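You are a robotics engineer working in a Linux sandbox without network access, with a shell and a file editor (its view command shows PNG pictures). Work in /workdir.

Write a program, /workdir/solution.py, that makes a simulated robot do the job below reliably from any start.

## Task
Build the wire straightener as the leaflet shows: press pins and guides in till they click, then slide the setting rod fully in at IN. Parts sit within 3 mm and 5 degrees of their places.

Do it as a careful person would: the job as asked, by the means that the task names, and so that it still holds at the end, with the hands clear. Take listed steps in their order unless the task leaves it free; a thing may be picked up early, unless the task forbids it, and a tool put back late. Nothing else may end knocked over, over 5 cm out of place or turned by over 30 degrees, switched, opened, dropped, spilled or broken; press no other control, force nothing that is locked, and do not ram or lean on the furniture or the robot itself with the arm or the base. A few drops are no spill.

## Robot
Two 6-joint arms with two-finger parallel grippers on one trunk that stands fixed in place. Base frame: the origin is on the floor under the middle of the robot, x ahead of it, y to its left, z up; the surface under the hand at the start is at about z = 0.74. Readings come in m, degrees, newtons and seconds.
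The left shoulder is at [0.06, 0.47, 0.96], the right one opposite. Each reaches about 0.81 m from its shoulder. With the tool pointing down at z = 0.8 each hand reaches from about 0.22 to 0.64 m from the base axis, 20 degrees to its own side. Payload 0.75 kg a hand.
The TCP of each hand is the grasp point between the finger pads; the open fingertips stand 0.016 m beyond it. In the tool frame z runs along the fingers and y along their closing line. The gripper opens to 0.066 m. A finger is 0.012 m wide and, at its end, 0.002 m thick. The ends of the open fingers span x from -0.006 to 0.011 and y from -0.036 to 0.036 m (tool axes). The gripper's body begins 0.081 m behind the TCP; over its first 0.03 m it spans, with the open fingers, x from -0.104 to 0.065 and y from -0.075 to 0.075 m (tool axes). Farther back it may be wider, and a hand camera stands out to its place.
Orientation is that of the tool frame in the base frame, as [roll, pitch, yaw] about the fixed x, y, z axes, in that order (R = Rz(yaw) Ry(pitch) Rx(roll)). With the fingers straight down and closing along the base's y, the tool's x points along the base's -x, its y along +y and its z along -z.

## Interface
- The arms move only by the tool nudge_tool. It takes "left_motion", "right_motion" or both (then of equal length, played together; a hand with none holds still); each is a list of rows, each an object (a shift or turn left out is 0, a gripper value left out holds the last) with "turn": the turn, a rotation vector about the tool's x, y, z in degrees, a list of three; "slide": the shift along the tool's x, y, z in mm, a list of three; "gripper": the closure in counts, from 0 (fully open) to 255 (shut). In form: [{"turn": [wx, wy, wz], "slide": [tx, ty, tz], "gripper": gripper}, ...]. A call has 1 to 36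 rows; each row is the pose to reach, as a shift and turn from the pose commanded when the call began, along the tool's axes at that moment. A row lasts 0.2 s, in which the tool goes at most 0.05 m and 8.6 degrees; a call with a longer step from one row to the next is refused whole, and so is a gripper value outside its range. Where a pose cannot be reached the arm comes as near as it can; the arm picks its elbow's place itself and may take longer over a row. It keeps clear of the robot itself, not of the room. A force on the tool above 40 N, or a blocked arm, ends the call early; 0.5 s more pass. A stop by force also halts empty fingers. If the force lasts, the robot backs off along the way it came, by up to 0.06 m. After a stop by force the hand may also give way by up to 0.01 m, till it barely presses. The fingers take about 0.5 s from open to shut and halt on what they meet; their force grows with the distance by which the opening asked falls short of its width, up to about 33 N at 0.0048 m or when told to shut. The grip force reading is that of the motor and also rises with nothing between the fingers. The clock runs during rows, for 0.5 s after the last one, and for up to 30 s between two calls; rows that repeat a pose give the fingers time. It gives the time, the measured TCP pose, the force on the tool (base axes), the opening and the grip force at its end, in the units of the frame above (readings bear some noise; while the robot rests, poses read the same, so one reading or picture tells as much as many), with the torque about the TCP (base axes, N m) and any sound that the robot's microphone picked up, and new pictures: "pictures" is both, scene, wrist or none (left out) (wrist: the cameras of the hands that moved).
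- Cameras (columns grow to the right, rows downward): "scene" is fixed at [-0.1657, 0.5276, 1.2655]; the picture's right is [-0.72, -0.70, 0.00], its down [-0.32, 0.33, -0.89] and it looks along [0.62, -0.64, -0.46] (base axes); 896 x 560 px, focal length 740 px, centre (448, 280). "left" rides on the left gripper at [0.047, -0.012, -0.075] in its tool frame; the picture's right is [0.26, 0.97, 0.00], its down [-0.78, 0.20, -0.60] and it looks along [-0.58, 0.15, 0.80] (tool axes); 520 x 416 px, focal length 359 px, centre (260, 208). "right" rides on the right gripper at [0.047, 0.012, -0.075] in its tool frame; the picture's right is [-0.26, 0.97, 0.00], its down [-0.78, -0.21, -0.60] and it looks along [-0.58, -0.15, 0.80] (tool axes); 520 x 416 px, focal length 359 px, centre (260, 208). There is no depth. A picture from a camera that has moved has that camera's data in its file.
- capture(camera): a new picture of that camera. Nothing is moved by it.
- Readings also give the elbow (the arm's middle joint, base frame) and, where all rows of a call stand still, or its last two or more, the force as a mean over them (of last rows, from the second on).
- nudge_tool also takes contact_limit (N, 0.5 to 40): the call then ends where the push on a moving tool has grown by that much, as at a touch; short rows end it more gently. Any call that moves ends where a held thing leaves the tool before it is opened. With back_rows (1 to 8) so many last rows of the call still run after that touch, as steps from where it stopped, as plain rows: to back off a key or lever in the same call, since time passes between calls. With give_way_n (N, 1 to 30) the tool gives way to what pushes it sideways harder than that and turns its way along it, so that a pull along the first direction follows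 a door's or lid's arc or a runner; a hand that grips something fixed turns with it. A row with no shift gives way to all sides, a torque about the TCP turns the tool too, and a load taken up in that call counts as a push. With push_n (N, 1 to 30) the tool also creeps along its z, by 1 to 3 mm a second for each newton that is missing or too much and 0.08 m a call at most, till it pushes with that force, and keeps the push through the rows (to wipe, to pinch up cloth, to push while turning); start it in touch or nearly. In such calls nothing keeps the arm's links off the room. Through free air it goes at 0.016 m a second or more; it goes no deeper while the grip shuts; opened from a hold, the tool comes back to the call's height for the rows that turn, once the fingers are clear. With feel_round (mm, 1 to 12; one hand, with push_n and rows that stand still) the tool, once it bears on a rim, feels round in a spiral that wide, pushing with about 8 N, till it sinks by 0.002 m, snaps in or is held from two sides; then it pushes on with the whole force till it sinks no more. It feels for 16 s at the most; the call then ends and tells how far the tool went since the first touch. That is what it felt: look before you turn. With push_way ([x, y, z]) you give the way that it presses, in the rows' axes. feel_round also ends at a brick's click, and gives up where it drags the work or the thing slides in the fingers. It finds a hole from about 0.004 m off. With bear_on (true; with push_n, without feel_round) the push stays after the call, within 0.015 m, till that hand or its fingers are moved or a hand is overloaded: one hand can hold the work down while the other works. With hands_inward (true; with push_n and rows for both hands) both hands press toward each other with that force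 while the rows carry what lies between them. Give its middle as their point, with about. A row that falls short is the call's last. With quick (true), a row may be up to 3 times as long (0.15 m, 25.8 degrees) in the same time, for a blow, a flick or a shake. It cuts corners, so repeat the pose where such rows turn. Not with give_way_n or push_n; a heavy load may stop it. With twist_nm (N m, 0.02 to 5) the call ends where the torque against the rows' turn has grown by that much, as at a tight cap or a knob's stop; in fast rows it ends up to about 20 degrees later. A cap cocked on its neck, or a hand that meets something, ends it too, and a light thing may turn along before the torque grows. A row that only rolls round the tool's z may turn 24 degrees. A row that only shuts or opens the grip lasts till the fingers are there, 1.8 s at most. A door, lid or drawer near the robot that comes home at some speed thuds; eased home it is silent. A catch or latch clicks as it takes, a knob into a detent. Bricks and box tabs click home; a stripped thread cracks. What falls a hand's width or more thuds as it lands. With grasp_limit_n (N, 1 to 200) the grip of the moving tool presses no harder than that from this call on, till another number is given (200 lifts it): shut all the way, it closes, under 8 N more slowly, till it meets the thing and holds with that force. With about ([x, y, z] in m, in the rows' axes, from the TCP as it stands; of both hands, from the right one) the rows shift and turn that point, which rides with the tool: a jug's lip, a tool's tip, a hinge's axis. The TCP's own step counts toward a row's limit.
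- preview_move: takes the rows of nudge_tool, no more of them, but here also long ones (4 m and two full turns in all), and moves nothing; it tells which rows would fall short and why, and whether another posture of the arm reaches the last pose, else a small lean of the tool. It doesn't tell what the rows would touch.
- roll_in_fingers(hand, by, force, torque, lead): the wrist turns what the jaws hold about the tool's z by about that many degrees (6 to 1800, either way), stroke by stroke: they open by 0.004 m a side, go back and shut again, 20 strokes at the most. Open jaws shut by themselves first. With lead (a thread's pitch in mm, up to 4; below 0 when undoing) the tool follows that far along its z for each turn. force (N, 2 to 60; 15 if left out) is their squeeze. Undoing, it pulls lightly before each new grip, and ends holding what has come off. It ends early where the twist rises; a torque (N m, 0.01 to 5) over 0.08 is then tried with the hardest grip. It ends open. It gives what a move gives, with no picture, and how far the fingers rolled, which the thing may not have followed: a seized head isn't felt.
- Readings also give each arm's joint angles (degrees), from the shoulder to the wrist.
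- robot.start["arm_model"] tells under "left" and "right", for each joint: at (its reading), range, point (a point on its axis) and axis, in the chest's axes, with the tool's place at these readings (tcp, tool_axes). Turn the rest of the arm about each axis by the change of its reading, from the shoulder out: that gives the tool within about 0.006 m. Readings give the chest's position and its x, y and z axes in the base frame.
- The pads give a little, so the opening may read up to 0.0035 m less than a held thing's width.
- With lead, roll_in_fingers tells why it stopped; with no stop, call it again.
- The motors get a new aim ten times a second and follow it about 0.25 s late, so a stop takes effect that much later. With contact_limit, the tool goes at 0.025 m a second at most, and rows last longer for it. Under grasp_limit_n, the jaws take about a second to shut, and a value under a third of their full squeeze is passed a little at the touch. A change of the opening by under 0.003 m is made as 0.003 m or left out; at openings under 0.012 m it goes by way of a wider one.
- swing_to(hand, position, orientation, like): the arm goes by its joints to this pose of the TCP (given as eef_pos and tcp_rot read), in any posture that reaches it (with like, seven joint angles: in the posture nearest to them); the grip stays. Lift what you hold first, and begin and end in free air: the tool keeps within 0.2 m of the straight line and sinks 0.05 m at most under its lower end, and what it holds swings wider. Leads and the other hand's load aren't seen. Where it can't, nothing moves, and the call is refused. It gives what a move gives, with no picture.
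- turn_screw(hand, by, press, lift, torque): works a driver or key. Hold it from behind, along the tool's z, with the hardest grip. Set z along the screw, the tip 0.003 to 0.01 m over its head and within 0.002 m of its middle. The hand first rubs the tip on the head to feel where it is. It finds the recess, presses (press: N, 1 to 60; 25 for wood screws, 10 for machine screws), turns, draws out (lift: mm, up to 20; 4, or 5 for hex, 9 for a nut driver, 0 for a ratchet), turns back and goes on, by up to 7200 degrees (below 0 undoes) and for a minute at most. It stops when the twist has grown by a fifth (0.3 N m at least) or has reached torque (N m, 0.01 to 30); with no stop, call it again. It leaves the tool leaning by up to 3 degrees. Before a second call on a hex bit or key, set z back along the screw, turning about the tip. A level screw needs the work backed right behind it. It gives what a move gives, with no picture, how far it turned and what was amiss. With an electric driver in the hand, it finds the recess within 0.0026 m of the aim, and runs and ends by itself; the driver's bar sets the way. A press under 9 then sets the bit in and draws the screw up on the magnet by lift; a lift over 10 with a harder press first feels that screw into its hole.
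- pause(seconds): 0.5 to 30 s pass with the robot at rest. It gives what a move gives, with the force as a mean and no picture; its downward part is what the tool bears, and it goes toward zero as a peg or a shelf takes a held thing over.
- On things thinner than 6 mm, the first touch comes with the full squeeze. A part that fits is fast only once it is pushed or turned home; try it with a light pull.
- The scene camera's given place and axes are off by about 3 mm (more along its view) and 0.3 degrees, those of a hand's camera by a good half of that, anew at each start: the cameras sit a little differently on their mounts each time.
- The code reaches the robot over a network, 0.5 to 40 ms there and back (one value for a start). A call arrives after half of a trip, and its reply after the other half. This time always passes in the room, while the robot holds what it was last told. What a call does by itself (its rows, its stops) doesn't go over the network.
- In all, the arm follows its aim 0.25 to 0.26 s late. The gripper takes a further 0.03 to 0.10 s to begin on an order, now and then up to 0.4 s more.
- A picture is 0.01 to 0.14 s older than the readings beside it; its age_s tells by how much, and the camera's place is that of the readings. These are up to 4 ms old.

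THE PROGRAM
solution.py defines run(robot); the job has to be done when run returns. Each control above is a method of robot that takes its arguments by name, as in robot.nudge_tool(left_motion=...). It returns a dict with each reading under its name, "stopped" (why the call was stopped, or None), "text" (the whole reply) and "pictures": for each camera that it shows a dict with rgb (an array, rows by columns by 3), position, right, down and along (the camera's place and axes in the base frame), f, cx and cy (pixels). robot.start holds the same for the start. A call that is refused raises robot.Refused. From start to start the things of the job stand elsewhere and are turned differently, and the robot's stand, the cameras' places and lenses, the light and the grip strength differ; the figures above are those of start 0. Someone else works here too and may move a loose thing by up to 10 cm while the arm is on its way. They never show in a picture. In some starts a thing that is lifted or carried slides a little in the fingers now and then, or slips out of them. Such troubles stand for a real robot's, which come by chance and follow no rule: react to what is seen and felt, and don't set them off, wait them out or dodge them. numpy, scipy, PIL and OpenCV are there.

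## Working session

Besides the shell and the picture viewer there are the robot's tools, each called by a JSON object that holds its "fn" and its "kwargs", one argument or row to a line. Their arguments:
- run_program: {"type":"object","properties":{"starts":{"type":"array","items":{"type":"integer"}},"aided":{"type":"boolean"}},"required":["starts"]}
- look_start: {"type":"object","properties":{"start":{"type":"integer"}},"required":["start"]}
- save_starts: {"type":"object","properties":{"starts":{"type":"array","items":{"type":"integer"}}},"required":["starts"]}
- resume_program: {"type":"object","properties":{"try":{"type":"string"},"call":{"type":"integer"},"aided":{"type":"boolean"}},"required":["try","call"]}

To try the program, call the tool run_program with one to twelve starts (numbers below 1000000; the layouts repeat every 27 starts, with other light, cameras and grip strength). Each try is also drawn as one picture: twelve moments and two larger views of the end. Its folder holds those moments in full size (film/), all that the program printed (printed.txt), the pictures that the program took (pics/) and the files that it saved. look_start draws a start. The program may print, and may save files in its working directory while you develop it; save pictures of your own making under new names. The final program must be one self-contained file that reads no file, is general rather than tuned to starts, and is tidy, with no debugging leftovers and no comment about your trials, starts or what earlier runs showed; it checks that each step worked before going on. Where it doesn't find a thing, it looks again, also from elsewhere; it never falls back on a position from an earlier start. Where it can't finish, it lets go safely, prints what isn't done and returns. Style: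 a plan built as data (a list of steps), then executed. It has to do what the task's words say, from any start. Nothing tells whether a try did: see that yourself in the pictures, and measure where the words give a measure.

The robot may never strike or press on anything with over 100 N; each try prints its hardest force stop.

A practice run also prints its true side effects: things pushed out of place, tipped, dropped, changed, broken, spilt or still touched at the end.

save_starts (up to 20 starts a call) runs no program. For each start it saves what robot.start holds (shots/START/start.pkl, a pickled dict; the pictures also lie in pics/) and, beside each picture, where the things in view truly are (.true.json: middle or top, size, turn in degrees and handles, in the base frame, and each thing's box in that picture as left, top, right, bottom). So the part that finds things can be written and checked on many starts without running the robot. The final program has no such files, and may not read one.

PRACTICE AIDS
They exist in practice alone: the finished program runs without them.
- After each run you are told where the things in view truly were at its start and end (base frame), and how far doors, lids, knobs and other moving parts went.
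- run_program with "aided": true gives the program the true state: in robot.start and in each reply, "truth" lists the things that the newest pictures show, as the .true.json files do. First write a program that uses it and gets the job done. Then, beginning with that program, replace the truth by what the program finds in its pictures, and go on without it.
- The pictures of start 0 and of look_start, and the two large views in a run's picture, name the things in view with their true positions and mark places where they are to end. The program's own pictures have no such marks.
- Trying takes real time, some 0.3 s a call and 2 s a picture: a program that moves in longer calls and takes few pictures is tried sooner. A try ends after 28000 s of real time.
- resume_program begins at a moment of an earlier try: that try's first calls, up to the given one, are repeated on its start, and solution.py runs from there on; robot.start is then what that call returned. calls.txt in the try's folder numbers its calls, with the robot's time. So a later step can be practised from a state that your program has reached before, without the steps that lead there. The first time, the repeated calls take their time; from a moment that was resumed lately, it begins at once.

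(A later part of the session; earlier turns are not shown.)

```bash
cd /workdir; cat src/z_run.py; cat src/m_work.py
```

```text
# ------------------------------------------------------------------ the job

MOST_MOVES = 24   # for one seat, with those that mend setbacks


@dataclass(eq=False)
class Step:
    words: str
    action: Callable   # makes one move for a seat, or for the step if it has no seats
    seats: list = ()


class Builder(Fitter):
    """Works through the steps and mends what goes wrong."""

    def __init__(self, robot):
        super().__init__(robot)
        self.done = set()        # the finished steps among those without seats
        self.moves = Counter()   # made for each seat, or step without seats

    def prepare(self, step):
        self.survey()
        self.done.add(step)

    def make_room(self, step):
        move = self.planner.clearing()
        if move:
            self.make(move)
        else:
            self.done.add(step)

    def make(self, move):
        """Picks a part up; tells whether it is still in hand and bound for the bed."""
        log('MOVE', move.thing.model.name, move.arm.hand, move.thing.place, 'final' if move.stop is None else place_of(move.stop), 'worth %.1f' % move.worth, 'tilt %.0f' % angle_between((move.thing.pose @ move.approach)[:3, Z], -UP), 't %.0f' % self.rig.reply['time_s'])  #DBG
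        self.pick(move)
        if move.stop is not None:
            self.put_down(move.stop)
        return move.stop is None

    def fetch(self, seat):
        """Makes one move toward a seat; tells whether its part is in hand now."""
        stretch = seat.model in (GUIDE, ROD) and self.planner.awkward(seat) and self.planner.haul()
        if stretch:
            self.haul(*stretch)
            return False
        return self.make(self.planner.plan(seat))

    def haul(self, move, beds):
        """Draws the bed over the bench by one of its pins."""
        log('HAUL', move.arm.hand, self.scene.bed.place, heading(self.scene.bed.pose[:3, X]), '->', place_of(beds[-1]), heading(beds[-1, :3, X]))  #DBG
        arm = self.grasp(move, lambda pin, view: self.follow_bed(view)).arm
        grip = invert(self.scene.bed.pose) @ arm.tool()
        self.rig.track(arm, moved(beds @ grip, 2.0 * UP))
        self.scene.move_bed(arm.tool() @ invert(grip))
        self.follow_bed(self.let_go(arm, move.width + 12.0))
        log('  hauled', self.scene.bed.place, heading(self.scene.bed.pose[:3, X]))  #DBG

    def stand_in(self, seat):
        """One move for an upright part; one that will not be pressed home is taken out again."""
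        thing = self.scene.fitted.get(seat)
        if thing is None:
            if self.fetch(seat):
                self.set_in(seat)
                self.park(self.other(self.rig.working))
        elif self.presses[thing] >= 3:
            self.scene.forget(thing)
            self.scene.loose.append(thing)
        elif self.press(seat):
            self.scene.put(seat, None)
        else:
            raise Setback("the %s was not heard to go home" % seat.model.name)

    def confirm(self, step):
        """Presses the guides and pins again in turn, while fewer clicks have held than there are such parts."""
        seats = [seat for seat in GUIDES + PINS if seat in self.scene.fitted]
        if self.rig.clicks < len(seats):
            self.press(seats[(self.moves[step] - 1) % len(seats)])
        else:
            self.done.add(step)

    def slide_in(self, seat):
        """One move for the rod."""
        if seat in self.scene.fitted:
            self.slide_on(seat)
        elif self.fetch(seat):
            self.thread(seat)

    def audit(self, views, goal):
        """Checks what stands in the bed without having clicked, and whether a part has fallen into the goal."""
        scene, views = self.scene, self.anchored(views)
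        guess = None
        if isinstance(goal, Seat) and goal not in scene.fitted and goal.model is not ROD:
            guess = scene.fitted[goal] = Thing(goal.model, scene.bed.pose @ goal.pose @ shift(z=goal.way[0]))
        for seat, thing in reversed(list(scene.fitted.items())):
            if (seat.clicks and seat in scene.seated) or any(top.under is seat for top in scene.fitted):
                continue
            found = self.measure(seat, views)
            if found.support < 0.55 and thing is not guess:
                astray = fit(seat.model, found.pose, views, BY_SEAT, self.screens(thing), draws=1200)
                log('  ASTRAY', np.array(seat.stance(invert(self.scene.bed.pose) @ astray.pose)), '%.2f %d' % (astray.support, astray.count))  #DBG
                found = astray if astray.support > max(0.6, found.support + 0.1) and astray.count > 60 else found
            if found.support > (0.62 if thing is guess else 0.48) and found.count > 25:
                scene.loose = [other for other in scene.loose
                               if other.model is not seat.model or length(other.place - place_of(found.pose)) > 12.0]
                self.judge(seat, found.pose)
            elif found.count > 40 or seat not in scene.seated:
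                scene.forget(thing)

    def review(self, views, *area):
        """Brings the map of the loose parts up to date; tells whether none is lost."""
        scene = self.scene
        scene.weed(views)
        if scene.missing(ROD):
            scene.stand = scene.find_block(STAND, views, BENCH) or scene.stand
            scene.find_rod(views)
        Search(scene, views, *area).run()
        log('REVIEW missing', [scene.missing(model) for model in KIT], 'bed', scene.bed.place, heading(scene.bed.pose[:3, X]))  #DBG
        return not any(map(scene.missing, KIT))

    def recover(self, setback, goal):
        """Comes clear after a setback and looks about, farther afield if something is lost."""
        scene, missing = self.scene, isinstance(setback, Missing)
        place, *views = setback.args if missing else [self.rig.working.point(PAD)]
        self.planner.shunned += [] if missing else self.aimed
        self.aimed = []
        self.come_clear()
        before = scene.bed.place
        close = self.pictures_of(before, 3)
        if not scene.refind_bed(close) and not scene.refind_bed(self.tour(scene.middle)):
            raise Setback("the bed is not to be seen")
        if length(scene.bed.place - before) > 30.0:
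            close = self.pictures_of(scene.bed.place, 3)
        self.audit(close, goal)
        views += close + (self.pictures_of(place, 3) if length((place - scene.bed.place)[:2]) > 70.0 else [])
        if not self.review(views, place, 140.0, 0.7):
            self.review(views + self.tour(scene.middle), scene.middle, 400.0)

    def pending(self, plan):
        """What is left of the steps: a seat that is begun comes first, then the far before the near."""
        def rank(seat):
            return (seat not in self.scene.fitted, -(self.scene.bed.pose @ seat.pose)[X, 3]) if self.scene else ()

        done = self.done | (self.scene.seated if self.scene else set())
        return [(step, goal) for step in plan for goal in sorted(step.seats, key=rank) or [step] if goal not in done]

    def execute(self, plan):
        """Works through the steps, going back to any that has come undone."""
        setback = None
        while self.pending(plan):
            step, goal = self.pending(plan)[0]
            self.moves[goal] += 1
            if self.moves[goal] > (MOST_MOVES if self.scene else 3):
                break
            try:
                if setback and self.scene:
                    self.recover(setback, goal)
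                else:
                    CHECKPOINT(self, goal)  #DBG
                    step.action(self, goal)
                setback = None
            except Setback as trouble:
                log('SETBACK', type(trouble).__name__, trouble.args[0])  #DBG
                setback = trouble

    def withdraw(self):
        """Leaves both hands empty and clear."""
        for _ in range(3):
            with suppress(Setback):
                if self.scene:
                    self.come_clear()
                for arm in self.arms:
                    self.park(arm)
                return


PLAN = [Step("map the bench", Builder.prepare),
        Step("move parts away that the work would hem in", Builder.make_room),
        Step("set the five bushes into the bed", Builder.stand_in, BUSHES),
        Step("put a roller on each bush", Builder.stand_in, ROLLERS),
        Step("press the five axle pins in till they click", Builder.stand_in, PINS),
        Step("press the two wire guides in till they click", Builder.stand_in, GUIDES),
        Step("make sure that all pins and guides have clicked", Builder.confirm),
        Step("slide the setting rod fully in at IN", Builder.slide_in, [WIRE_PATH]),
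        Step("make sure that the rod has lifted no pin or guide", Builder.confirm)]


def run(robot):
    builder = Builder(robot)
    builder.execute(PLAN)
    builder.withdraw()
    left = Counter(step for step, _ in builder.pending(PLAN))
    for step, count in left.items():
        print("Not done: %s%s." % (step.words, " (%d left)" % count if len(step.seats) > 1 else ""))
    if not left:
        print("The wire straightener is built.")


# ------------------------------------------------------------------ handling parts

STILL, SLID = (1.5, 0.6, 2, 0.6, 0.6, 0.6), (4, 0.8, 4, 1.5, 14, 1.5)   # spreads of a part in the fingers


@dataclass
class Hold:
    """A part in a hand."""
    arm: Arm
    part: Thing         # in the tool's frame
    width: float
    seat: Seat = None   # the seat that it has entered

    @property
    def thing(self):
        return Thing(self.part.model, self.arm.tool() @ self.part.pose)

    @property
    def shape(self):
        return Shape(carry(self.part.pose, self.part.model.shape.points), self.part.solids)

    def tool_for(self, pose):
        return pose @ invert(self.part.pose)

    def foot(self, pose):
        """The point of the tool frame that is the middle of the part's underside at a pose."""
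        heights = carry(pose, self.part.model.shape.points)[:, Z]
        return self.shape.points[heights < heights.min() + 0.5].mean(0)


def squared(approach, held):
    """Where a part ends up in the fingers: as nominal along and about the closing line, else where it lay."""
    offset = untwist(invert(approach) @ invert(held) @ shift(*PAD))
    return shift(offset[0], 0.0, offset[2]) @ turn(Y, offset[4]) @ shift(*-PAD) @ held


class Handler(Explorer):
    """Picks parts up and puts them down."""

    def __init__(self, robot):
        super().__init__(robot)
        self.hold = None
        self.aimed = []   # the arm with the tool pose that it last went for

    @cached_property
    def planner(self):
        return Planner(self.arms, self.scene)

    def obstacles(self, arm):
        return super().obstacles(arm) + (self.hold.thing.solids if self.hold and self.hold.arm is not arm else [])

    def opening_for(self, arm, tool, width, *without):
        """The opening that leaves as much room outside the fingers as between them and the part."""
        obstacles = self.scene.near(place_of(tool), 150.0, *without)
        extras = np.arange(4.0, 17.0, 2.0)
        gaps = [arm.gaps(moved(tool, 3.0 * UP)[None], width + extra, obstacles)[0] for extra in extras]
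        return width + extras[np.argmax(np.minimum(extras / 2, gaps) + 0.01 * extras)]

    def standoff(self, arm, tool):
        """A posture a little way back from a tool pose, from where its camera sees the place."""
        poses = moved(tool @ shift(z=np.array([-40, -32, -25, -10, 0, 0])), np.outer([0, 8, 14, 28, 30, 20], UP))
        q = arm.joints_for(poses)
        room = np.minimum(arm.gaps(poses, arm.opening, self.obstacles(arm)), 6.0)
        return q[np.argmax(np.where(arm.can_take(q), room, NO) - 0.5 * np.arange(len(q)))]

    def refit(self, thing, view):
        """Corrects a loose part's pose from a close picture; strikes it off the map if it is not there."""
        others = self.scene.near(thing.place, 120.0, thing)
        found = fit_part(thing.model, thing.pose, [view], (2, 2, 0.6, 1.5, 1.5, 4), others, draws=400)
        log('  refit', thing.model.name, place_of(found.pose) - thing.place, '%.2f %d' % (found.support, found.count))  #DBG
        show('refit', [view], thing.model, found.pose, others)  #DBG
        if found.support < thing.model.support - 0.05:
            self.scene.forget(thing)
            raise Missing(thing.place, view)
        before, thing.pose = thing.pose, found.pose
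        if angle_between(before[:3, Z], found.pose[:3, Z]) > 25:
            raise Setback("the %s lies otherwise than thought" % thing.model.name)

    def grasp(self, move, locate):
        """Shuts the fingers on a part after a close look at it; gives the hold."""
        arm, thing = move.arm, move.thing
        self.aimed = [(arm, thing.pose @ move.approach)]
        self.park(self.other(arm))
        self.rig.grip(arm, min(OPEN, move.width + 24.0))
        locate(thing, self.view_from(arm, self.standoff(arm, thing.pose @ move.approach)))
        tool = thing.pose @ move.approach
        askew = abs((move.approach @ move.held)[Y, Y]) < 0.99
        opening = self.opening_for(arm, tool, move.width + 4.0 * askew, thing)
        self.rig.grip(arm, opening)
        self.rig.track(arm, tool @ shift(z=np.array([-24.0, -12.0, 0.0])))
        miss = self.rig.settle(arm, tool, PAD, np.array([1.5, 0.25 * (opening - move.width), 1.5]))
        if length(miss) > 4.5:
            raise Setback("the fingers do not get to the %s" % thing.model.name)
        self.rig.grip(arm, 0.0)
        log('  gripped %.1f of %.1f from %.1f' % (arm.opening, move.width, opening), miss)  #DBG
        if not -3.0 < arm.opening - move.width < 1.0:
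            raise Setback("the fingers missed the %s" % thing.model.name)
        return Hold(arm, Thing(thing.model, squared(move.approach @ invert(tool) @ arm.tool(), move.held)), move.width)

    def pick(self, move):
        self.hold = self.grasp(move, self.refit)
        self.scene.forget(move.thing)
        self.lift()

    def lift(self):
        arm = self.hold.arm
        self.gauge([self.look(arm, self.rig.glide(arm, moved(arm.tool(), LIFT * UP), picture=True, rests=1))])

    def gauge(self, views, others=(), spread=STILL):
        """Measures how the part sits in the fingers."""
        hold, tool = self.hold, self.hold.arm.tool()
        if hold.arm.opening < 5.0:
            self.hold = None
            raise Missing(hold.thing.place, views[0])
        still, slid = (fit(hold.part.model, hold.thing.pose, views, spread, others, tool, draws)
                       for spread, draws in ((spread, 800), (SLID, 1500)))
        found = slid if slid.support > still.support + 0.12 else still
        log('  gauge', untwist(shift(*-PAD) @ invert(tool) @ found.pose @ invert(hold.part.pose) @ shift(*PAD)), '%.2f %.2f %d' % (still.support, slid.support, found.count))  #DBG
        show('gauge', views, hold.part.model, found.pose, others)  #DBG
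        if found.support > 0.45:
< truncated lines 320-407 >
...scene.bed.pose, [view], BED_PUSHED, others, draws=1500)
            found = farther if farther.support > found.support + 0.05 else found
        log('  bed', untwist(invert(scene.bed.pose) @ found.pose), '%.2f %d' % (found.support, found.count))  #DBG
        show('bed', [view], whole, found.pose, others)  #DBG
        if found.support < 0.42:
            raise Setback("the bed is not where it was")
        return found.pose

    def follow_bed(self, view):
        """Like `sight_bed`, and brings the map up to date."""
        bed = self.sight_bed(view, pushed=True)
        self.scene.move_bed(bed)
        return bed

    def anchor(self, view):
        """Follows the bed in a picture, and gives that with its camera moved to agree with the map."""
        bed = self.follow_bed(view)
        return view.shifted(self.scene.bed.pose @ invert(bed))

    def anchored(self, views):
        """Those pictures that show the bed, with their cameras moved to agree with the map."""
        shifted = []
        for view in views:
            with suppress(Setback):
                shifted.append(view.shifted(self.scene.bed.pose @ invert(self.sight_bed(view))))
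        return shifted

    def measure(self, seat, views):
        """Looks in anchored pictures for a seat's part, along its way in."""
        thing, home = self.scene.fitted[seat], self.scene.bed.pose @ seat.pose
        heights = (invert(home) @ thing.pose)[Z, 3] + np.arange(-9.0, 9.1, 3.0)
        found = max((fit_part(seat.model, home @ shift(z=height), views, IN_SEAT, self.screens(thing), home, 60)
                     for height in np.unique(heights.clip(0.0, seat.depth))), key=lambda found: found.merit)
        log('  CHECK', seat.model.name, np.array(seat.stance(invert(self.scene.bed.pose) @ found.pose)), '%.2f %d' % (found.support, found.count), len(views))  #DBG
        show('check', views, seat.model, found.pose, self.screens(thing))  #DBG
        return found

    def judge(self, seat, pose):
        """Notes from its measured pose whether a part is at home, stands proud in its seat, or lies loose."""
        scene, thing = self.scene, self.scene.fitted[seat]
        height, miss, tilt = seat.stance(invert(scene.bed.pose) @ pose)
        if height > seat.depth + 1.0 or miss > 3.0 or tilt > 14.0:
            scene.forget(thing)
            scene.loose.append(Thing(thing.model, pose))
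        else:
            at_home = height < seat.leeway and tilt < min(9.0, 300.0 / seat.depth) and (self.presses[thing] or not seat.clicks)
            scene.put(seat, None if at_home else max(height, 0.0))

    def check(self, seat, view):
        """Judges a part that was just left in its seat, from the hand's picture and one from the side."""
        found = self.measure(seat, [self.anchor(view)] + self.anchored([self.side_view(view.arm)]))
        if found.support < 0.5 or seat.stance(invert(self.scene.bed.pose) @ found.pose)[1] > 2.5:
            raise Missing(place_of(found.pose), view)
        self.judge(seat, found.pose)

    def mouth(self, seat, view, bed):
        """The pose at which a part first meets its seat, going by the part beneath if a picture shows that."""
        pose = bed @ seat.pose @ shift(z=seat.depth)
        if seat.under:
            nominal, others = bed @ seat.under.pose, self.screens(self.scene.fitted[seat.under])
            lean = 4.0 if seat.under.model is BUSH else 1.0
            found = fit(seat.under.model, nominal, [view], (0.7, 0.7, 0.3, lean, lean, 0), others, draws=200)
            log('    under', untwist(invert(nominal) @ found.pose), '%.2f %d' % (found.support, found.count))  #DBG
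            show('under', [view], seat.under.model, found.pose, others)  #DBG
            if found.support > 0.6 and found.count > 20:
                return found.pose @ invert(nominal) @ pose
        return pose

    def cross_check(self, view, side):
        """Settles with a picture from the side how the part in hand is turned; gives the fit in that picture."""
        hold, tool = self.hold, self.hold.arm.tool()
        model, pose = hold.part.model, hold.thing.pose
        others = self.scene.near(hold.thing.place, 200.0)
        offset = place_of(fit(model, pose, [side], (1.5, 1.5, 1.5, 0.8, 2, 0.8), others, tool, 600).pose - pose)
        pivot, angles = tool @ shift(*hold.part.place), np.arange(-15.0, 15.1, 3.0)
        fits = [(fit(model, turned, [view], (1.5, 0.6, 2, 0.6, 0.1, 0.6), (), tool, 60),
                 fit(model, moved(turned, offset), [side], (1, 1, 1, 0.8, 0.1, 0.8), others, tool, 60))
                for turned in pivot @ turn(Y, angles) @ invert(pivot) @ pose]
        supports = np.convolve([own.support + seen.support for own, seen in fits], [0.25, 0.5, 0.25], "same")
        own, seen = fits[np.argmax(supports - 0.004 * abs(angles) - 0.02 * (angles != 0))]
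        log('  cross', angles[np.argmax(supports - 0.004 * abs(angles) - 0.02 * (angles != 0))], (100 * supports).astype(int), place_of(seen.pose - own.pose), '%.2f %d %.2f %d' % (own.support, own.count, seen.support, seen.count))  #DBG
        show('side', [side], model, seen.pose, others)  #DBG
        if own.support > 0.45:
            hold.part.pose = invert(tool) @ own.pose
        return seen

    def sight_entry(self, seat):
        """The tool pose that brings the part in hand to its seat's mouth, from two lines of sight."""
        hold, arm = self.hold, self.hold.arm
        view, side = self.look(arm), self.side_view(arm)
        self.gauge([view])
        part, bed = self.cross_check(view, side), self.follow_bed(view)
        sightings = [(view, hold.thing.pose, bed)]
        if part.support > 0.5 and part.count > 15:
            with suppress(Setback):
                sightings.append((side, part.pose, self.sight_bed(side)))
        sole = shift(z=seat.model.shape.points[:, Z].min())
        ways = [place_of((self.mouth(seat, view, bed) - part) @ sole) for view, part, bed in sightings]
        way = triangulated(np.array(ways), np.array([view.eye - hold.thing.place for view, *_ in sightings]))
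        log('  ENTRY', *ways, way)  #DBG
        pose = bed @ seat.pose @ shift(z=seat.depth)
        return hold.tool_for(moved(pose, place_of((hold.thing.pose - pose) @ sole) + way))

    def land(self, seat):
        """Lowers the part in hand onto its seat's mouth; gives the tool pose there, or None if it is off."""
        arm, tool = self.hold.arm, self.sight_entry(seat)
        foot = self.hold.foot(seat.pose)
        self.rig.aim(arm, tool, foot, 0.6)
        self.rig.sink(arm, foot, carry(tool, foot[None])[0, Z] - 2.6)
        way = carry(tool, foot[None])[0] - arm.point(foot)
        log('  LANDED', seat.model.name, -way, 'tilt %.0f' % angle_between(tool[:3, Z], -UP))  #DBG
        if way[Z] < 2.2:
            tool, foot = self.sight_entry(seat), self.hold.foot(seat.pose)
            way = carry(tool, foot[None])[0] - arm.point(foot)
        return tool if way[Z] > 2.2 or length(way[:2]) < 1.5 else None

    def set_in(self, seat):
        """Lowers the part in hand into its seat, watched by the other hand, and lets go."""
        hold, arm, mouth = self.hold, self.hold.arm, seat.pose @ shift(z=seat.depth)
        self.face(self.planner.way_into(seat), seat.lift)
        view = self.carry_over(self.scene.bed.pose @ mouth, 18.0)
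        self.gauge([view])
        bed, clicks = self.follow_bed(view), self.rig.clicks
        tool, last = hold.tool_for(bed @ mouth), hold.tool_for(bed @ seat.pose @ shift(z=seat.way[0]))
        sight = unit(place_of(tool @ arm.lens() - bed @ mouth))
        self.post(self.other(arm), carry(bed @ mouth @ shift(z=5.0), seat.model.core[::3]),
                  [*arm.joints_for(np.array([moved(tool, 5.0 * UP), last])), self.standoff(arm, moved(last, 10.0 * UP))],
                  lambda rays: length(np.cross(rays, sight)) * (1.0 - 0.3 * (rays[:, Z] > 0.9)))
        for _ in range(5):
            self.rig.hover(arm, tool, hold.foot(mouth))
            self.rig.aim(arm, tool, hold.foot(mouth), 2.0)
            entry = self.land(seat)
            if entry is not None:
                sunk = self.rig.bear_down(arm, entry, hold.foot(mouth), seat.depth - seat.way[0], GENTLY)
                log('  SUNK %.1f of %.1f' % (sunk, seat.depth - seat.way[0]))  #DBG
                if sunk > min(0.6 * seat.depth, 3.4):
                    hold.seat = seat
                    view = self.release(Thing(seat.model, self.scene.bed.pose @ mouth @ shift(z=-min(sunk, seat.depth))))
                    return self.scene.put(seat, None) if self.rig.clicks > clicks else self.check(seat, view)
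                tool = entry
        self.rig.hover(arm, tool, hold.foot(mouth))
        raise Setback("the %s does not go in" % seat.model.name)

    def press(self, seat):
        """Presses a part with the shut fingertips; tells whether it clicked."""
        thing, clicks = self.scene.fitted[seat], self.rig.clicks
        arm, tool, tip = self.planner.presser(thing)
        self.aimed, grip = [(arm, tool)], invert(self.scene.bed.pose) @ tool
        self.park(self.other(arm))
        self.rig.grip(arm, 36.0)
        tool = self.follow_bed(self.view_from(arm, self.standoff(arm, tool))) @ grip
        height = seat.stance(invert(self.scene.bed.pose) @ thing.pose)[0]
        self.rig.grip(arm, 0.0)
        self.rig.glide(arm, moved(tool, 16.0 * UP), 0.2)
        self.rig.hover(arm, tool, tip)
        self.rig.aim(arm, tool, tip, 1.0)
        self.rig.sink(arm, tip, carry(tool, tip[None])[0, Z] - height - 2.0)
        sunk = self.rig.bear_down(arm, tool, tip, height + 8.0, FIRMLY if seat.clicks else GENTLY)
        log('  PRESSED %.1f of %.1f' % (sunk, height), self.rig.clicks - clicks)  #DBG
        self.presses[thing] += 1
        self.rig.relax(arm)
        self.rig.glide(arm, moved(arm.tool(), 25.0 * UP), 0.2)
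        return self.rig.clicks > clicks

    def sight_rod(self, *earlier):
        """Measures the rod in hand from the side, and in earlier pictures given in the tool's frame."""
        hold, tool = self.hold, self.hold.arm.tool()
        views = [self.anchor(self.side_view(hold.arm))] + [view.shifted(tool) for view in earlier]
        self.gauge(views, self.scene.near(self.scene.bed.place, 200.0), (1.5, 1.5, 1.5, 1.2, 1.2, 1.2))
        log('  ROD', np.array(WIRE_PATH.stance(invert(self.scene.bed.pose) @ self.hold.thing.pose)), 'tip', carry(invert(self.scene.bed.pose) @ self.hold.thing.pose, TIP)[0] - [-85, 0, 7.5], 'handle', place_of(invert(self.scene.bed.pose) @ self.hold.thing.pose) - [-100, 0, 7.5], 'bed', self.scene.bed.place[:2], heading(self.scene.bed.pose[:3, X]), self.rig.reply[self.hold.arm.hand + '_ft_force'])  #DBG
        return WIRE_PATH.stance(invert(self.scene.bed.pose) @ hold.thing.pose)

    def rod_tools(self, left):
        """Tool poses that hold the rod on the wire's path at distances from home."""
        return self.hold.tool_for(self.scene.bed.pose @ WIRE_PATH.pose @ shift(z=np.array(left, float)))

    def watch_rod(self, direction):
        """Posts the other hand to look at the rod's way in from about a direction, or from its opposite."""
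        arm, path = self.hold.arm, self.scene.bed.pose @ WIRE_PATH.pose
        postures = [arm.joints, *arm.joints_for(self.rod_tools(np.linspace(0, WIRE_PATH.way[-1], 4)))]
        self.post(self.other(arm), carry(path, np.outer([0, 20, 45, 70], UP)), postures,
                  lambda rays: 3.0 * abs(rays @ unit(direction)))

    def thread(self, seat):
        """Puts the tip of the rod in hand into the first guide, then slides the rod in."""
        hold, arm = self.hold, self.hold.arm
        self.face(self.planner.way_into(seat), seat.lift)
        self.gauge([self.carry_over(self.scene.bed.pose @ seat.pose @ shift(z=seat.way[-1]), 15.0)])
        for _ in range(4):
            self.watch_rod(self.scene.bed.pose[:3, Y])
            view = self.anchor(self.side_view(arm))
            self.watch_rod(np.cross(self.scene.bed.pose[:3, X], view.eye - self.scene.bed.place))
            first, trim = view.shifted(invert(arm.tool())), 0.0
            for ahead in (26, 14, 6):
                self.sight_rod(first)
                trim = self.rig.track(arm, self.rod_tools([seat.depth + ahead]), trim)
            self.sight_rod(first)
            self.rig.settle(arm, self.rod_tools(seat.depth + 6), carry(hold.part.pose, TIP)[0], 1.2)
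            trim = self.rig.track(arm, self.rod_tools(seat.depth + np.array([1, -4, -10])), trim)
            left, miss, _ = self.sight_rod(first)
            if left < seat.depth - 6.0 and miss < 2.5:
                hold.seat = seat
                return self.slide(trim)
            self.rig.track(arm, self.rod_tools(seat.depth + np.array([10, 30])))
        raise Setback("the rod does not go in")

    def rod_left(self):
        """How far the rod in hand is from home, with the bed sighted anew."""
        view = self.anchor(self.side_view(self.hold.arm))  #DBG
        show('slide', [view], ROD, self.hold.thing.pose, self.scene.near(self.scene.bed.place, 200.0))  #DBG
        log('  ROD', np.array(WIRE_PATH.stance(invert(self.scene.bed.pose) @ self.hold.thing.pose)), 'tip', carry(invert(self.scene.bed.pose) @ self.hold.thing.pose, TIP)[0] - [-85, 0, 7.5], 'handle', place_of(invert(self.scene.bed.pose) @ self.hold.thing.pose) - [-100, 0, 7.5], 'bed', self.scene.bed.place[:2], heading(self.scene.bed.pose[:3, X]), self.rig.reply[self.hold.arm.hand + '_ft_force'])  #DBG
        self.follow_bed(self.side_view(self.hold.arm))  #FINAL
        return WIRE_PATH.stance(invert(self.scene.bed.pose) @ self.hold.thing.pose)[0]

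    def slide(self, trim=0.0):
        """Slides the rod in hand home along the wire's path, with a new run where it sticks, and lets go."""
        hold, left = self.hold, self.rod_left()
        for run_up in (0.0, 10.0, 20.0):
            if run_up:
                trim = self.rig.track(hold.arm, self.rod_tools([left + run_up]))
            left, before = left + run_up, np.inf
            while 0.5 < left < before - 1.0:
                stations = np.linspace(left, max(left - 30.0, 10.0) if left > 14.0 else -2.5, 3)[1:]
                trim = self.rig.track(hold.arm, self.rod_tools(stations), trim)
                left, before = self.rod_left(), left
            if left < 1.5:
                break
        self.check(hold.seat, self.release(hold.thing))

    def slide_on(self, seat):
        """Takes the rod again where it sticks out of the bed, and slides it further."""
        thing = self.scene.fitted[seat]
        move = self.planner.regrip(thing, [(thing.pose, thing), (self.scene.bed.pose @ seat.pose, thing)])
        if move.worth == NO:
            raise Setback("the rod cannot be taken again")
        self.hold = self.grasp(move, self.refit)
        self.hold.seat, self.hold.part.pose = seat, invert(move.arm.tool()) @ thing.pose
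        self.scene.forget(thing)
        self.watch_rod(self.scene.bed.pose[:3, Y])
        self.slide()
```

```bash
cd /workdir; sed -n 118,215p src/m_work.py
```

```text
                       for spread, draws in ((spread, 800), (SLID, 1500)))
        found = slid if slid.support > still.support + 0.12 else still
        log('  gauge', untwist(shift(*-PAD) @ invert(tool) @ found.pose @ invert(hold.part.pose) @ shift(*PAD)), '%.2f %.2f %d' % (still.support, slid.support, found.count))  #DBG
        show('gauge', views, hold.part.model, found.pose, others)  #DBG
        if found.support > 0.45:
            hold.part.pose = invert(tool) @ found.pose

    def face(self, way, lift=LIFT):
        """Of the frames that leave the part in hand the same, chooses the best for going a way."""
        hold = self.hold
        turned = self.planner.delivery(hold.arm, hold.part, hold.width, way, lift)
        if turned is None:
            raise Setback("the %s has slid in the fingers" % hold.part.model.name)
        hold.part.pose = hold.part.pose @ invert(turned)
        self.aimed = [(hold.arm, hold.tool_for(way[0][0]))]

    def carry_over(self, pose, height):
        """Takes the part in hand to some height over a pose, and gives a picture from there."""
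        hold = self.hold
        return self.view_from(hold.arm, hold.arm.joints_for(moved(hold.tool_for(pose), height * UP)), hold.shape)

    def put_down(self, stop):
        hold, arm = self.hold, self.hold.arm
        self.face([(stop,)])
        self.gauge([self.carry_over(stop, LIFT)])
        tool, foot = hold.tool_for(stop), hold.foot(stop)
        goal = carry(tool, foot[None])[0]
        self.rig.track(arm, moved(tool, np.outer([14, 3], UP)))
        self.rig.sink(arm, foot, goal[Z] - 2.0)
        thing = Thing(hold.part.model, moved(stop, (arm.point(foot) - goal) * [1, 1, 0]))
        thing.pose = moved(thing.pose, -self.scene.clearance(thing) * UP)
        self.refit(thing, self.release(thing))

    def release(self, thing):
        """Leaves the part in hand, puts it on the map as the given thing, and gives a picture of it."""
        hold, self.hold = self.hold, None
        opening = self.opening_for(hold.arm, hold.arm.tool(), hold.width)
        if hold.seat:
            self.scene.fitted[hold.seat] = thing
        else:
            self.scene.loose.append(thing)
        return self.let_go(hold.arm, opening)

    def let_go(self, arm, opening):
        """Opens the fingers, draws them back and up, and gives a picture from there."""
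        self.rig.relax(arm)
        self.rig.grip(arm, opening)
        tool = arm.tool()
        self.rig.glide(arm, moved(tool @ shift(z=-8.0), 8.0 * UP), 0.15)
        back = self.standoff(arm, moved(tool, 10.0 * UP))
        return self.look(arm, self.rig.follow(arm, back[None], pace=0.3, picture=True, rests=1))

    def come_clear(self):
        """Empties the hand and takes it out from among the parts."""
        hold, arm = self.hold, self.rig.working
        if hold and hold.seat:
            self.release(hold.thing)
        elif hold:
            if hold.thing.place[Z] < BENCH + 60.0:
                with suppress(Setback):
                    self.lift()
            if self.hold:
                self.put_down(self.planner.any_stop(hold.arm, hold.part, hold.width))
        elif arm.point(PAD)[Z] < BENCH + 55.0:
            with suppress(Setback):
                self.let_go(arm, min(OPEN, arm.opening + 7.0))


# ------------------------------------------------------------------ fitting parts into the bed

BED_STILL, BED_PUSHED = (1.5, 1.5, 1.0, 0.3, 0.3, 0.5), (6, 6, 1.0, 0.3, 0.3, 3)
IN_SEAT, BY_SEAT = (0.4, 0.4, 1.5, 1.5, 1.5, 1), (3, 3, 4, 6, 6, 6)
GENTLY, FIRMLY = (2, 5, 8), (4, 8, 12, 16, 20, 24, 28, 31)   # newtons
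TIP = np.array([[0.0, 0.0, -ROD_TIP]])


class Fitter(Handler):
    """Sets parts into the bed and checks them."""

    def __init__(self, robot):
        super().__init__(robot)
        self.presses = Counter()   # how often each part has been pressed

    def screens(self, *without):
        """What may hide things in the bed from a camera."""
        return self.scene.near(self.scene.bed.place, 200.0, *without) + (self.hold.thing.solids if self.hold else [])

    def sight_bed(self, view, pushed=False):
        """The bed's pose as a camera sees it."""
        scene, whole, others = self.scene, self.scene.assembly(), self.screens(*self.scene.firm())
        found = fit(whole, scene.bed.pose, [view], BED_STILL, others, draws=400)
        if pushed and found.support < 0.6:
            farther = fit(whole, scene.bed.pose, [view], BED_PUSHED, others, draws=1500)
            found = farther if farther.support > found.support + 0.05 else found
        log('  bed', untwist(invert(scene.bed.pose) @ found.pose), '%.2f %d' % (found.support, found.count))  #DBG
        show('bed', [view], whole, found.pose, others)  #DBG
        if found.support < 0.42:
            raise Setback("the bed is not where it was")
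```

```bash
cd /workdir; cat src/h_find.py
```

```text
# ------------------------------------------------------------------ finding things

TRUNK = box((-200, 183), (-700, 700), (600, 858))   # the robot keeps its hands out of here
KIT = {ROD: 1, BUSH: 5, GUIDE: 2, ROLLER: 5, PIN: 5}
LYING, LEANING = (1.5, 1.5, 0.3, 0.7, 0.7, 4), (1.5, 1.5, 1.5, 7, 7, 5)   # spreads about a first guess


def best_views(views, point, others, count):
    """The nearest, steepest views that show a point."""
    probes = point + lattice((-8, 8), (-8, 8), (4,))
    views = sorted(views, key=lambda view: length(view.eye - point) / view.focal / (0.6 + unit(view.eye - point)[Z]))
    return list(islice((view for view in views if view.shows(probes, others).sum() >= 3), count))


@cache
def sketch(model, direction):
    """Some of a small model's edges as seen from a direction, and how many each stands for."""
    edges = model.outline(250.0 * unit(np.array(direction, float)))
    thinning = 1 + len(edges) // 40
    return edges[::thinning], thinning


def scan(model, poses, offsets, views, slack):
    """How well the model's edges agree with the views at each pose, shifted by each offset."""
    total, count = 0.0, 0
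    middle = place_of(poses).mean(0)
    for view in views:
        eyes = carry(invert(poses), view.eye[None])[:, 0]
        sketches = [sketch(model, tuple(direction)) for direction in np.rint(6 * unit(eyes))]
        points, tangents = map(np.vstack, zip(*(posed(pose, edges) for pose, (edges, _) in zip(poses, sketches))))
        pixels, normals = (array.astype(np.float32) for array in view.normals(points, tangents))
        shifts = (view.project(middle + offsets) - view.project(middle[None])).astype(np.float32)
        sizes, weights = np.array([(len(edges), thinning) for edges, thinning in sketches]).T
        scores = view.agreement(pixels + shifts[:, None], normals, slack * view.focal / length(view.eye - middle))
        total += np.add.reduceat(scores, np.cumsum(sizes) - sizes, axis=1) * weights
        count += sizes * weights
    return ((total - 0.1 * count) / np.sqrt(count)).T


def painted(seen, model):
    """How much the paints seen in several views are a model's; other foreign ones count a little."""
    worth = np.array([0] + [1.0 if paint in model.paints else 0.0 if paint in ("bench", "blue") else 0.25
                            for paint in PAINTS], np.float32)
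    return worth[seen].sum(0) / ((seen > 0).sum(0, np.float32) + 1.0)


def square(reach, step):
    steps = np.arange(-(reach // step), reach // step + 1) * step
    return lattice(steps, steps, [0])


class Scene:
    """What stands and lies where."""

    def __init__(self, trays):
        self.trays = [Thing(model, pose) for model, pose in zip(TRAYS, trays)]
        self.middle = place_of(trays).mean(0) * [1, 1, 0] + BENCH * UP
        self.station = self.leaflet = self.stand = self.bed = None
        self.loose = []
        self.fitted = {}      # seat -> the part that stands in it
        self.seated = set()   # the seats whose part is at home

    def work(self):
        """The bed with what stands in it."""
        return [self.bed, *self.fitted.values()]

    def things(self):
        known = self.trays + [self.station, self.leaflet, self.stand] + self.work() + self.loose
        return [thing for thing in known if thing is not None]

    def firm(self):
        """The bed with the parts whose place in it is certain."""
        return [self.bed, *(thing for seat, thing in self.fitted.items() if seat in self.seated)]

    def assembly(self):
        return Assembly([Thing(thing.model, invert(self.bed.pose) @ thing.pose) for thing in self.firm()])

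    def put(self, seat, height):
        """Notes how far from home the part in a seat stands; None if it is at home."""
        self.fitted[seat].pose = self.bed.pose @ seat.pose @ shift(z=height or 0.0)
        self.seated = self.seated | {seat} if height is None else self.seated - {seat}

    def move_bed(self, pose):
        """Puts the bed, level on the bench, and its parts at another place on the map."""
        motion = flat_pose(*place_of(pose)[:2], BED_TOP, heading(pose[:3, X])) @ invert(self.bed.pose)
        for thing in self.work():
            thing.pose = motion @ thing.pose

    def forget(self, thing):
        self.loose = [other for other in self.loose if other is not thing]
        self.fitted = {seat: other for seat, other in self.fitted.items() if other is not thing}
        self.seated &= set(self.fitted)

    def solids(self, *without):
        return [solid for thing in self.things() if thing not in without for solid in thing.solids] + [TRUNK]

    def near(self, point, reach, *without):
        return [solid for solid in self.solids(*without) if solid.distance(point) < reach]

    def ground(self, points):
        """The height of the top that a part would lie on at each point."""
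        heights = np.full(points.shape[:-1], BENCH)
        for thing in self.trays + [self.stand, self.bed]:
            if thing is not None:
                top = thing.solids[0].corners[:, Z].max()
                over = thing.solids[0].distance(points * [1, 1, 0] + (top - 1) * UP) < 0
                heights[over] = np.maximum(heights[over], top)
        return heights

    def clearance(self, thing):
        """How far a part is above the top that it would lie on."""
        return carry(thing.pose, thing.model.shape.points)[:, Z].min() - self.ground(thing.place[None])[0]

    def ours(self, points, margin):
        """Which points lie over this station's part of the bench, by a margin."""
        level = points * [1, 1, 0] + BENCH * UP
        x, y, _ = np.moveaxis(carry(invert(self.station.pose), level), -1, 0)
        return ((x > margin) & (x < 500 - margin) & (y < -margin) & (y > -650 + max(margin, 0))
                & (self.leaflet.solids[0].distance(level) > max(margin, 3.0)))

    def find_furniture(self, model, views, offset, reach, yaws):
        """The bench or the leaflet, which stand somewhere about the trays."""
        poses, offsets = flat_pose(*(self.middle + offset), yaws), square(reach, 5.0)
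        others = self.solids()
        scores = np.zeros((len(poses), len(offsets)))
        for view in views:
            edges = sighted(model, poses[len(poses) // 2], view, others)[::2]
            for score, pose in zip(scores, poses):
                points, tangents = posed(pose, edges)
                score += view.agreement(view.project(points + offsets[:, None]),
                                        view.normals(points, tangents)[1], 6.0).sum(-1)
        i, j = np.unravel_index(scores.argmax(), scores.shape)
        found = fit(model, moved(poses[i], offsets[j]), views, (4, 4, 0, 0, 0, 1), others, draws=300)
        return Thing(model, found.pose) if found.support > 0.4 else None

    def find_block(self, model, views, z, looks=None):
        """The bed or the rod's stand, by its paint and by its outline, or that of `looks`."""
        plan = Plan(self.middle[X] + np.array([-170, 170]), self.middle[Y] + np.array([-260, 260]), 4.0, 110.0)
        corners = model.solids[0].corners
        points = plan.points(z + corners[:, Z].max())
        share = painted(np.array([view.paint_at(points) for view in views]), model)
        for tray in self.trays:
            share[tray.solids[0].distance(points * [1, 1, 0] + (BENCH + 8) * UP) < 4] = 0.0
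        half = corners.max(0)
        inside = lattice(np.linspace(-1, 1, 15) * (half[X] - 4), np.linspace(-1, 1, 5) * (half[Y] - 4), [0])
        around = rectangle(0, 0, 0, half[X] + 7, half[Y] + 7, 14)[:, :3]
        weights = np.concatenate([np.ones(len(inside)), -np.ones(len(around))])
        _, (x, y, yaw) = plan.match(share, np.vstack([inside, around]), np.arange(0.0, 180.0, 3.0), weights)
        others = self.near(np.array([x, y, BENCH]), 150.0, self.stand, *self.work())
        views = best_views(views, np.array([x, y, BED_TOP + 10]), others, 6)
        found = max((fit(looks or model, flat_pose(x, y, z, yaw + turned), views, (4, 4, 0, 0, 0, 2), others, draws=400)
                     for turned in (0, 180)), key=lambda found: found.merit)
        return Thing(model, found.pose) if found.support > 0.4 else None

    def find_rod(self, views):
        """Looks for the rod in the forks of its stand."""
        views = best_views(views, self.stand.place + 30.0 * UP, (), 8)
        found = max((fit(ROD, self.stand.pose @ flat_pose(0, 0, 30, yaw) @ shift(x=96) @ turn(Y, 90), views,
                         (6, 0.5, 0.3, 0, 0.1, 0.3), self.stand.solids, self.stand.pose, 300) for yaw in (0, 180)),
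                    key=lambda found: found.merit)
        handle = painted(np.array([view.paint_at(carry(found.pose, ROD.core)) for view in views]), ROD)
        if found.support > ROD.support and handle.mean() > 0.4:
            self.loose.append(Thing(ROD, found.pose))

    def refind_bed(self, views):
        """Looks for the bed with its parts, first where it was; tells whether it was seen."""
        others = self.solids(*self.firm())
        found = fit(self.assembly(), self.bed.pose, best_views(views, self.bed.place + 30.0 * UP, others, 4),
                    (6, 6, 0.5, 0.1, 0.1, 3), others, draws=1500)
        log('  refind bed', untwist(invert(self.bed.pose) @ found.pose), '%.2f %d' % (found.support, found.count))  #DBG
        bed = found if found.support > 0.5 else self.find_block(BED, views, BED_TOP, self.assembly())
        if bed:
            self.move_bed(bed.pose)
        return bed is not None

    def weed(self, views):
        """Strikes loose parts off the map that the pictures show not to be there."""
        for thing in self.loose:
            others = self.near(thing.place, 120.0, thing)
            found = fit(thing.model, thing.pose, best_views(views, thing.place, others, 3), LYING, others, draws=120)
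            if found.count > 60 and found.support < thing.model.support - 0.12:
                log('  weeded', thing.model.name, thing.place, '%.2f %d' % (found.support, found.count))  #DBG
                self.forget(thing)

    def missing(self, model):
        return max(0, KIT[model] - sum(thing.model is model for thing in self.things()))


class Search:
    """Finds missing parts in the colours that nothing on the map accounts for."""

    def __init__(self, scene, views, middle, reach, hunch=0.0):
        """Searches within `reach` of the middle, which itself has the promise `hunch` whatever its colours."""
        self.scene, self.views = scene, views
        plan = Plan(middle[X] + np.array([-1, 1]) * min(reach, 280), middle[Y] + np.array([-reach, reach]), 3.0, 0)
        self.floor = plan.points(0.0)
        self.floor[..., Z] = scene.ground(self.floor)
        self.points = self.floor + np.array([6.0, 15.0, 26.0])[:, None, None, None] * UP
        self.open = scene.ours(self.floor, -5.0)
        self.hunches = np.maximum(hunch * (length((self.floor - middle)[..., :2]) < 25.0),
                                  0.22 * (self.floor[..., Z] == BED_TOP))
        self.seen = np.array([view.paint_at(self.points) for view in views])
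        for view, seen in zip(views, self.seen):
            foreign = seen > PAINT_NUMBERS["blue"]
            behind = self.behind(view, self.points[foreign])
            seen[foreign] *= scene.ours(behind, 2.0) & ~scene.bed.solids[0].hides(view.eye, behind, 1.5)
        for thing in scene.things():
            if thing.model in KIT:
                self.account_for(thing)

    @staticmethod
    def behind(view, points):
        """Where the rays through points meet the bench."""
        return view.eye + (points - view.eye) * (BENCH - view.eye[Z]) / (points - view.eye)[:, Z:]

    def account_for(self, thing):
        for solid in thing.solids:
            self.open &= solid.distance(self.floor * [1, 1, 0] + solid.centre[Z] * UP) > 4.0
            near = length(self.floor - solid.centre) < solid.radius + 45.0
            for view, seen in zip(self.views, self.seen):
                foreign = near & (seen > PAINT_NUMBERS["blue"])
                if foreign.any():
                    seen[foreign] *= ~solid.hides(view.eye, self.behind(view, self.points[foreign]), 2.5)

    def promise(self, model):
        """How much each place looks like a kind of part."""
        share = np.max([blur(layer, 1.2) for layer in painted(self.seen, model)], 0)
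        return np.maximum(share, self.hunches) * self.open

    def identify(self, models, point, leaning):
        """The kind and pose of a part near a point that best explain the pictures."""
        others = self.scene.near(point, 70.0)
        views, offsets = best_views(self.views, point, others, 5), square(15, 3.0)
        grounds = np.unique(self.scene.ground(point + square(24, 8.0)))
        guesses = []
        for model in models if views else ():
            step = np.degrees(4.0 / max(length(model.shape.points).max(), 15.0))
            for (height, tilt, roll, period), ground in product(model.leanings if leaning else model.rests, grounds):
                yaws = np.linspace(0, period, int(np.ceil(period / step)), endpoint=False)
                poses = flat_pose(point[X], point[Y], ground + height, yaws) @ turn(Y, tilt) @ turn(Z, roll)
                scores = scan(model, poses, offsets, views[:3], 2.0)
                i, j = np.unravel_index(scores.argmax(), scores.shape)
                guesses.append((scores[i, j], model, moved(poses[i], offsets[j])))
        guesses.sort(key=lambda guess: -guess[0])
        best = None, Fit(None, 0.0, 0)
        for score, model, pose in guesses[:3 + leaning]:
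            if score > max(0.8 * guesses[0][0], 1.0):
                found = fit_part(model, pose, views, LEANING if leaning else LYING, others, draws=120 + 200 * leaning)
                colour = painted(np.array([view.paint_at(carry(found.pose, model.core)) for view in views]), model)
                if found.count > 60 and colour.mean() > 0.2 and found.merit > best[1].merit:
                    best = model, found
        return best

    def adopt(self, model, pose):
        rivals = [solid for thing in self.scene.things() if thing.model in KIT for solid in thing.solids]
        if self.scene.missing(model) > 0 and all(solid.distance(place_of(pose)) > 3.0 for solid in rivals):
            self.scene.loose.append(Thing(model, pose))
            self.account_for(self.scene.loose[-1])
            return True
        return False

    def run(self, patience=40):
        """Puts what it finds on the map, trying the most promising places first."""
        doubtful, promises = [], {}
        while len(doubtful) < patience:
            promises = promises or {model: self.promise(model) for model in KIT if self.scene.missing(model)}
            if not promises:
                break
            promise = np.max(list(promises.values()), 0) * self.open
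            cell = np.unravel_index(promise.argmax(), promise.shape)
            if promise[cell] < 0.2:
                break
            point = self.floor[cell] + 10.0 * UP
            self.open &= length(self.floor - self.floor[cell]) > 14.0
            models = [model for model in promises if promises[model][cell] > 0.6 * promise[cell]]
            model, found = self.identify(models, point, False)
            if promise[cell] > 0.55 and (model is None or found.support < model.support + 0.15):
                other, leaning = self.identify(models, point, True)
                if leaning.support > found.support + 0.07:
                    model, found = other, leaning
            log('   search',point,'%.2f'%promise[cell],model and model.name,'%.2f %d'%(found.support,found.count))  #DBG
            if model and found.support > model.support + 0.05 and self.adopt(model, found.pose):
                promises = {}
            else:
                doubtful.append((model, found))
        for model, found in sorted(doubtful, key=lambda pair: -pair[1].merit):
            if model and found.support > model.support:
                self.adopt(model, found.pose)
```

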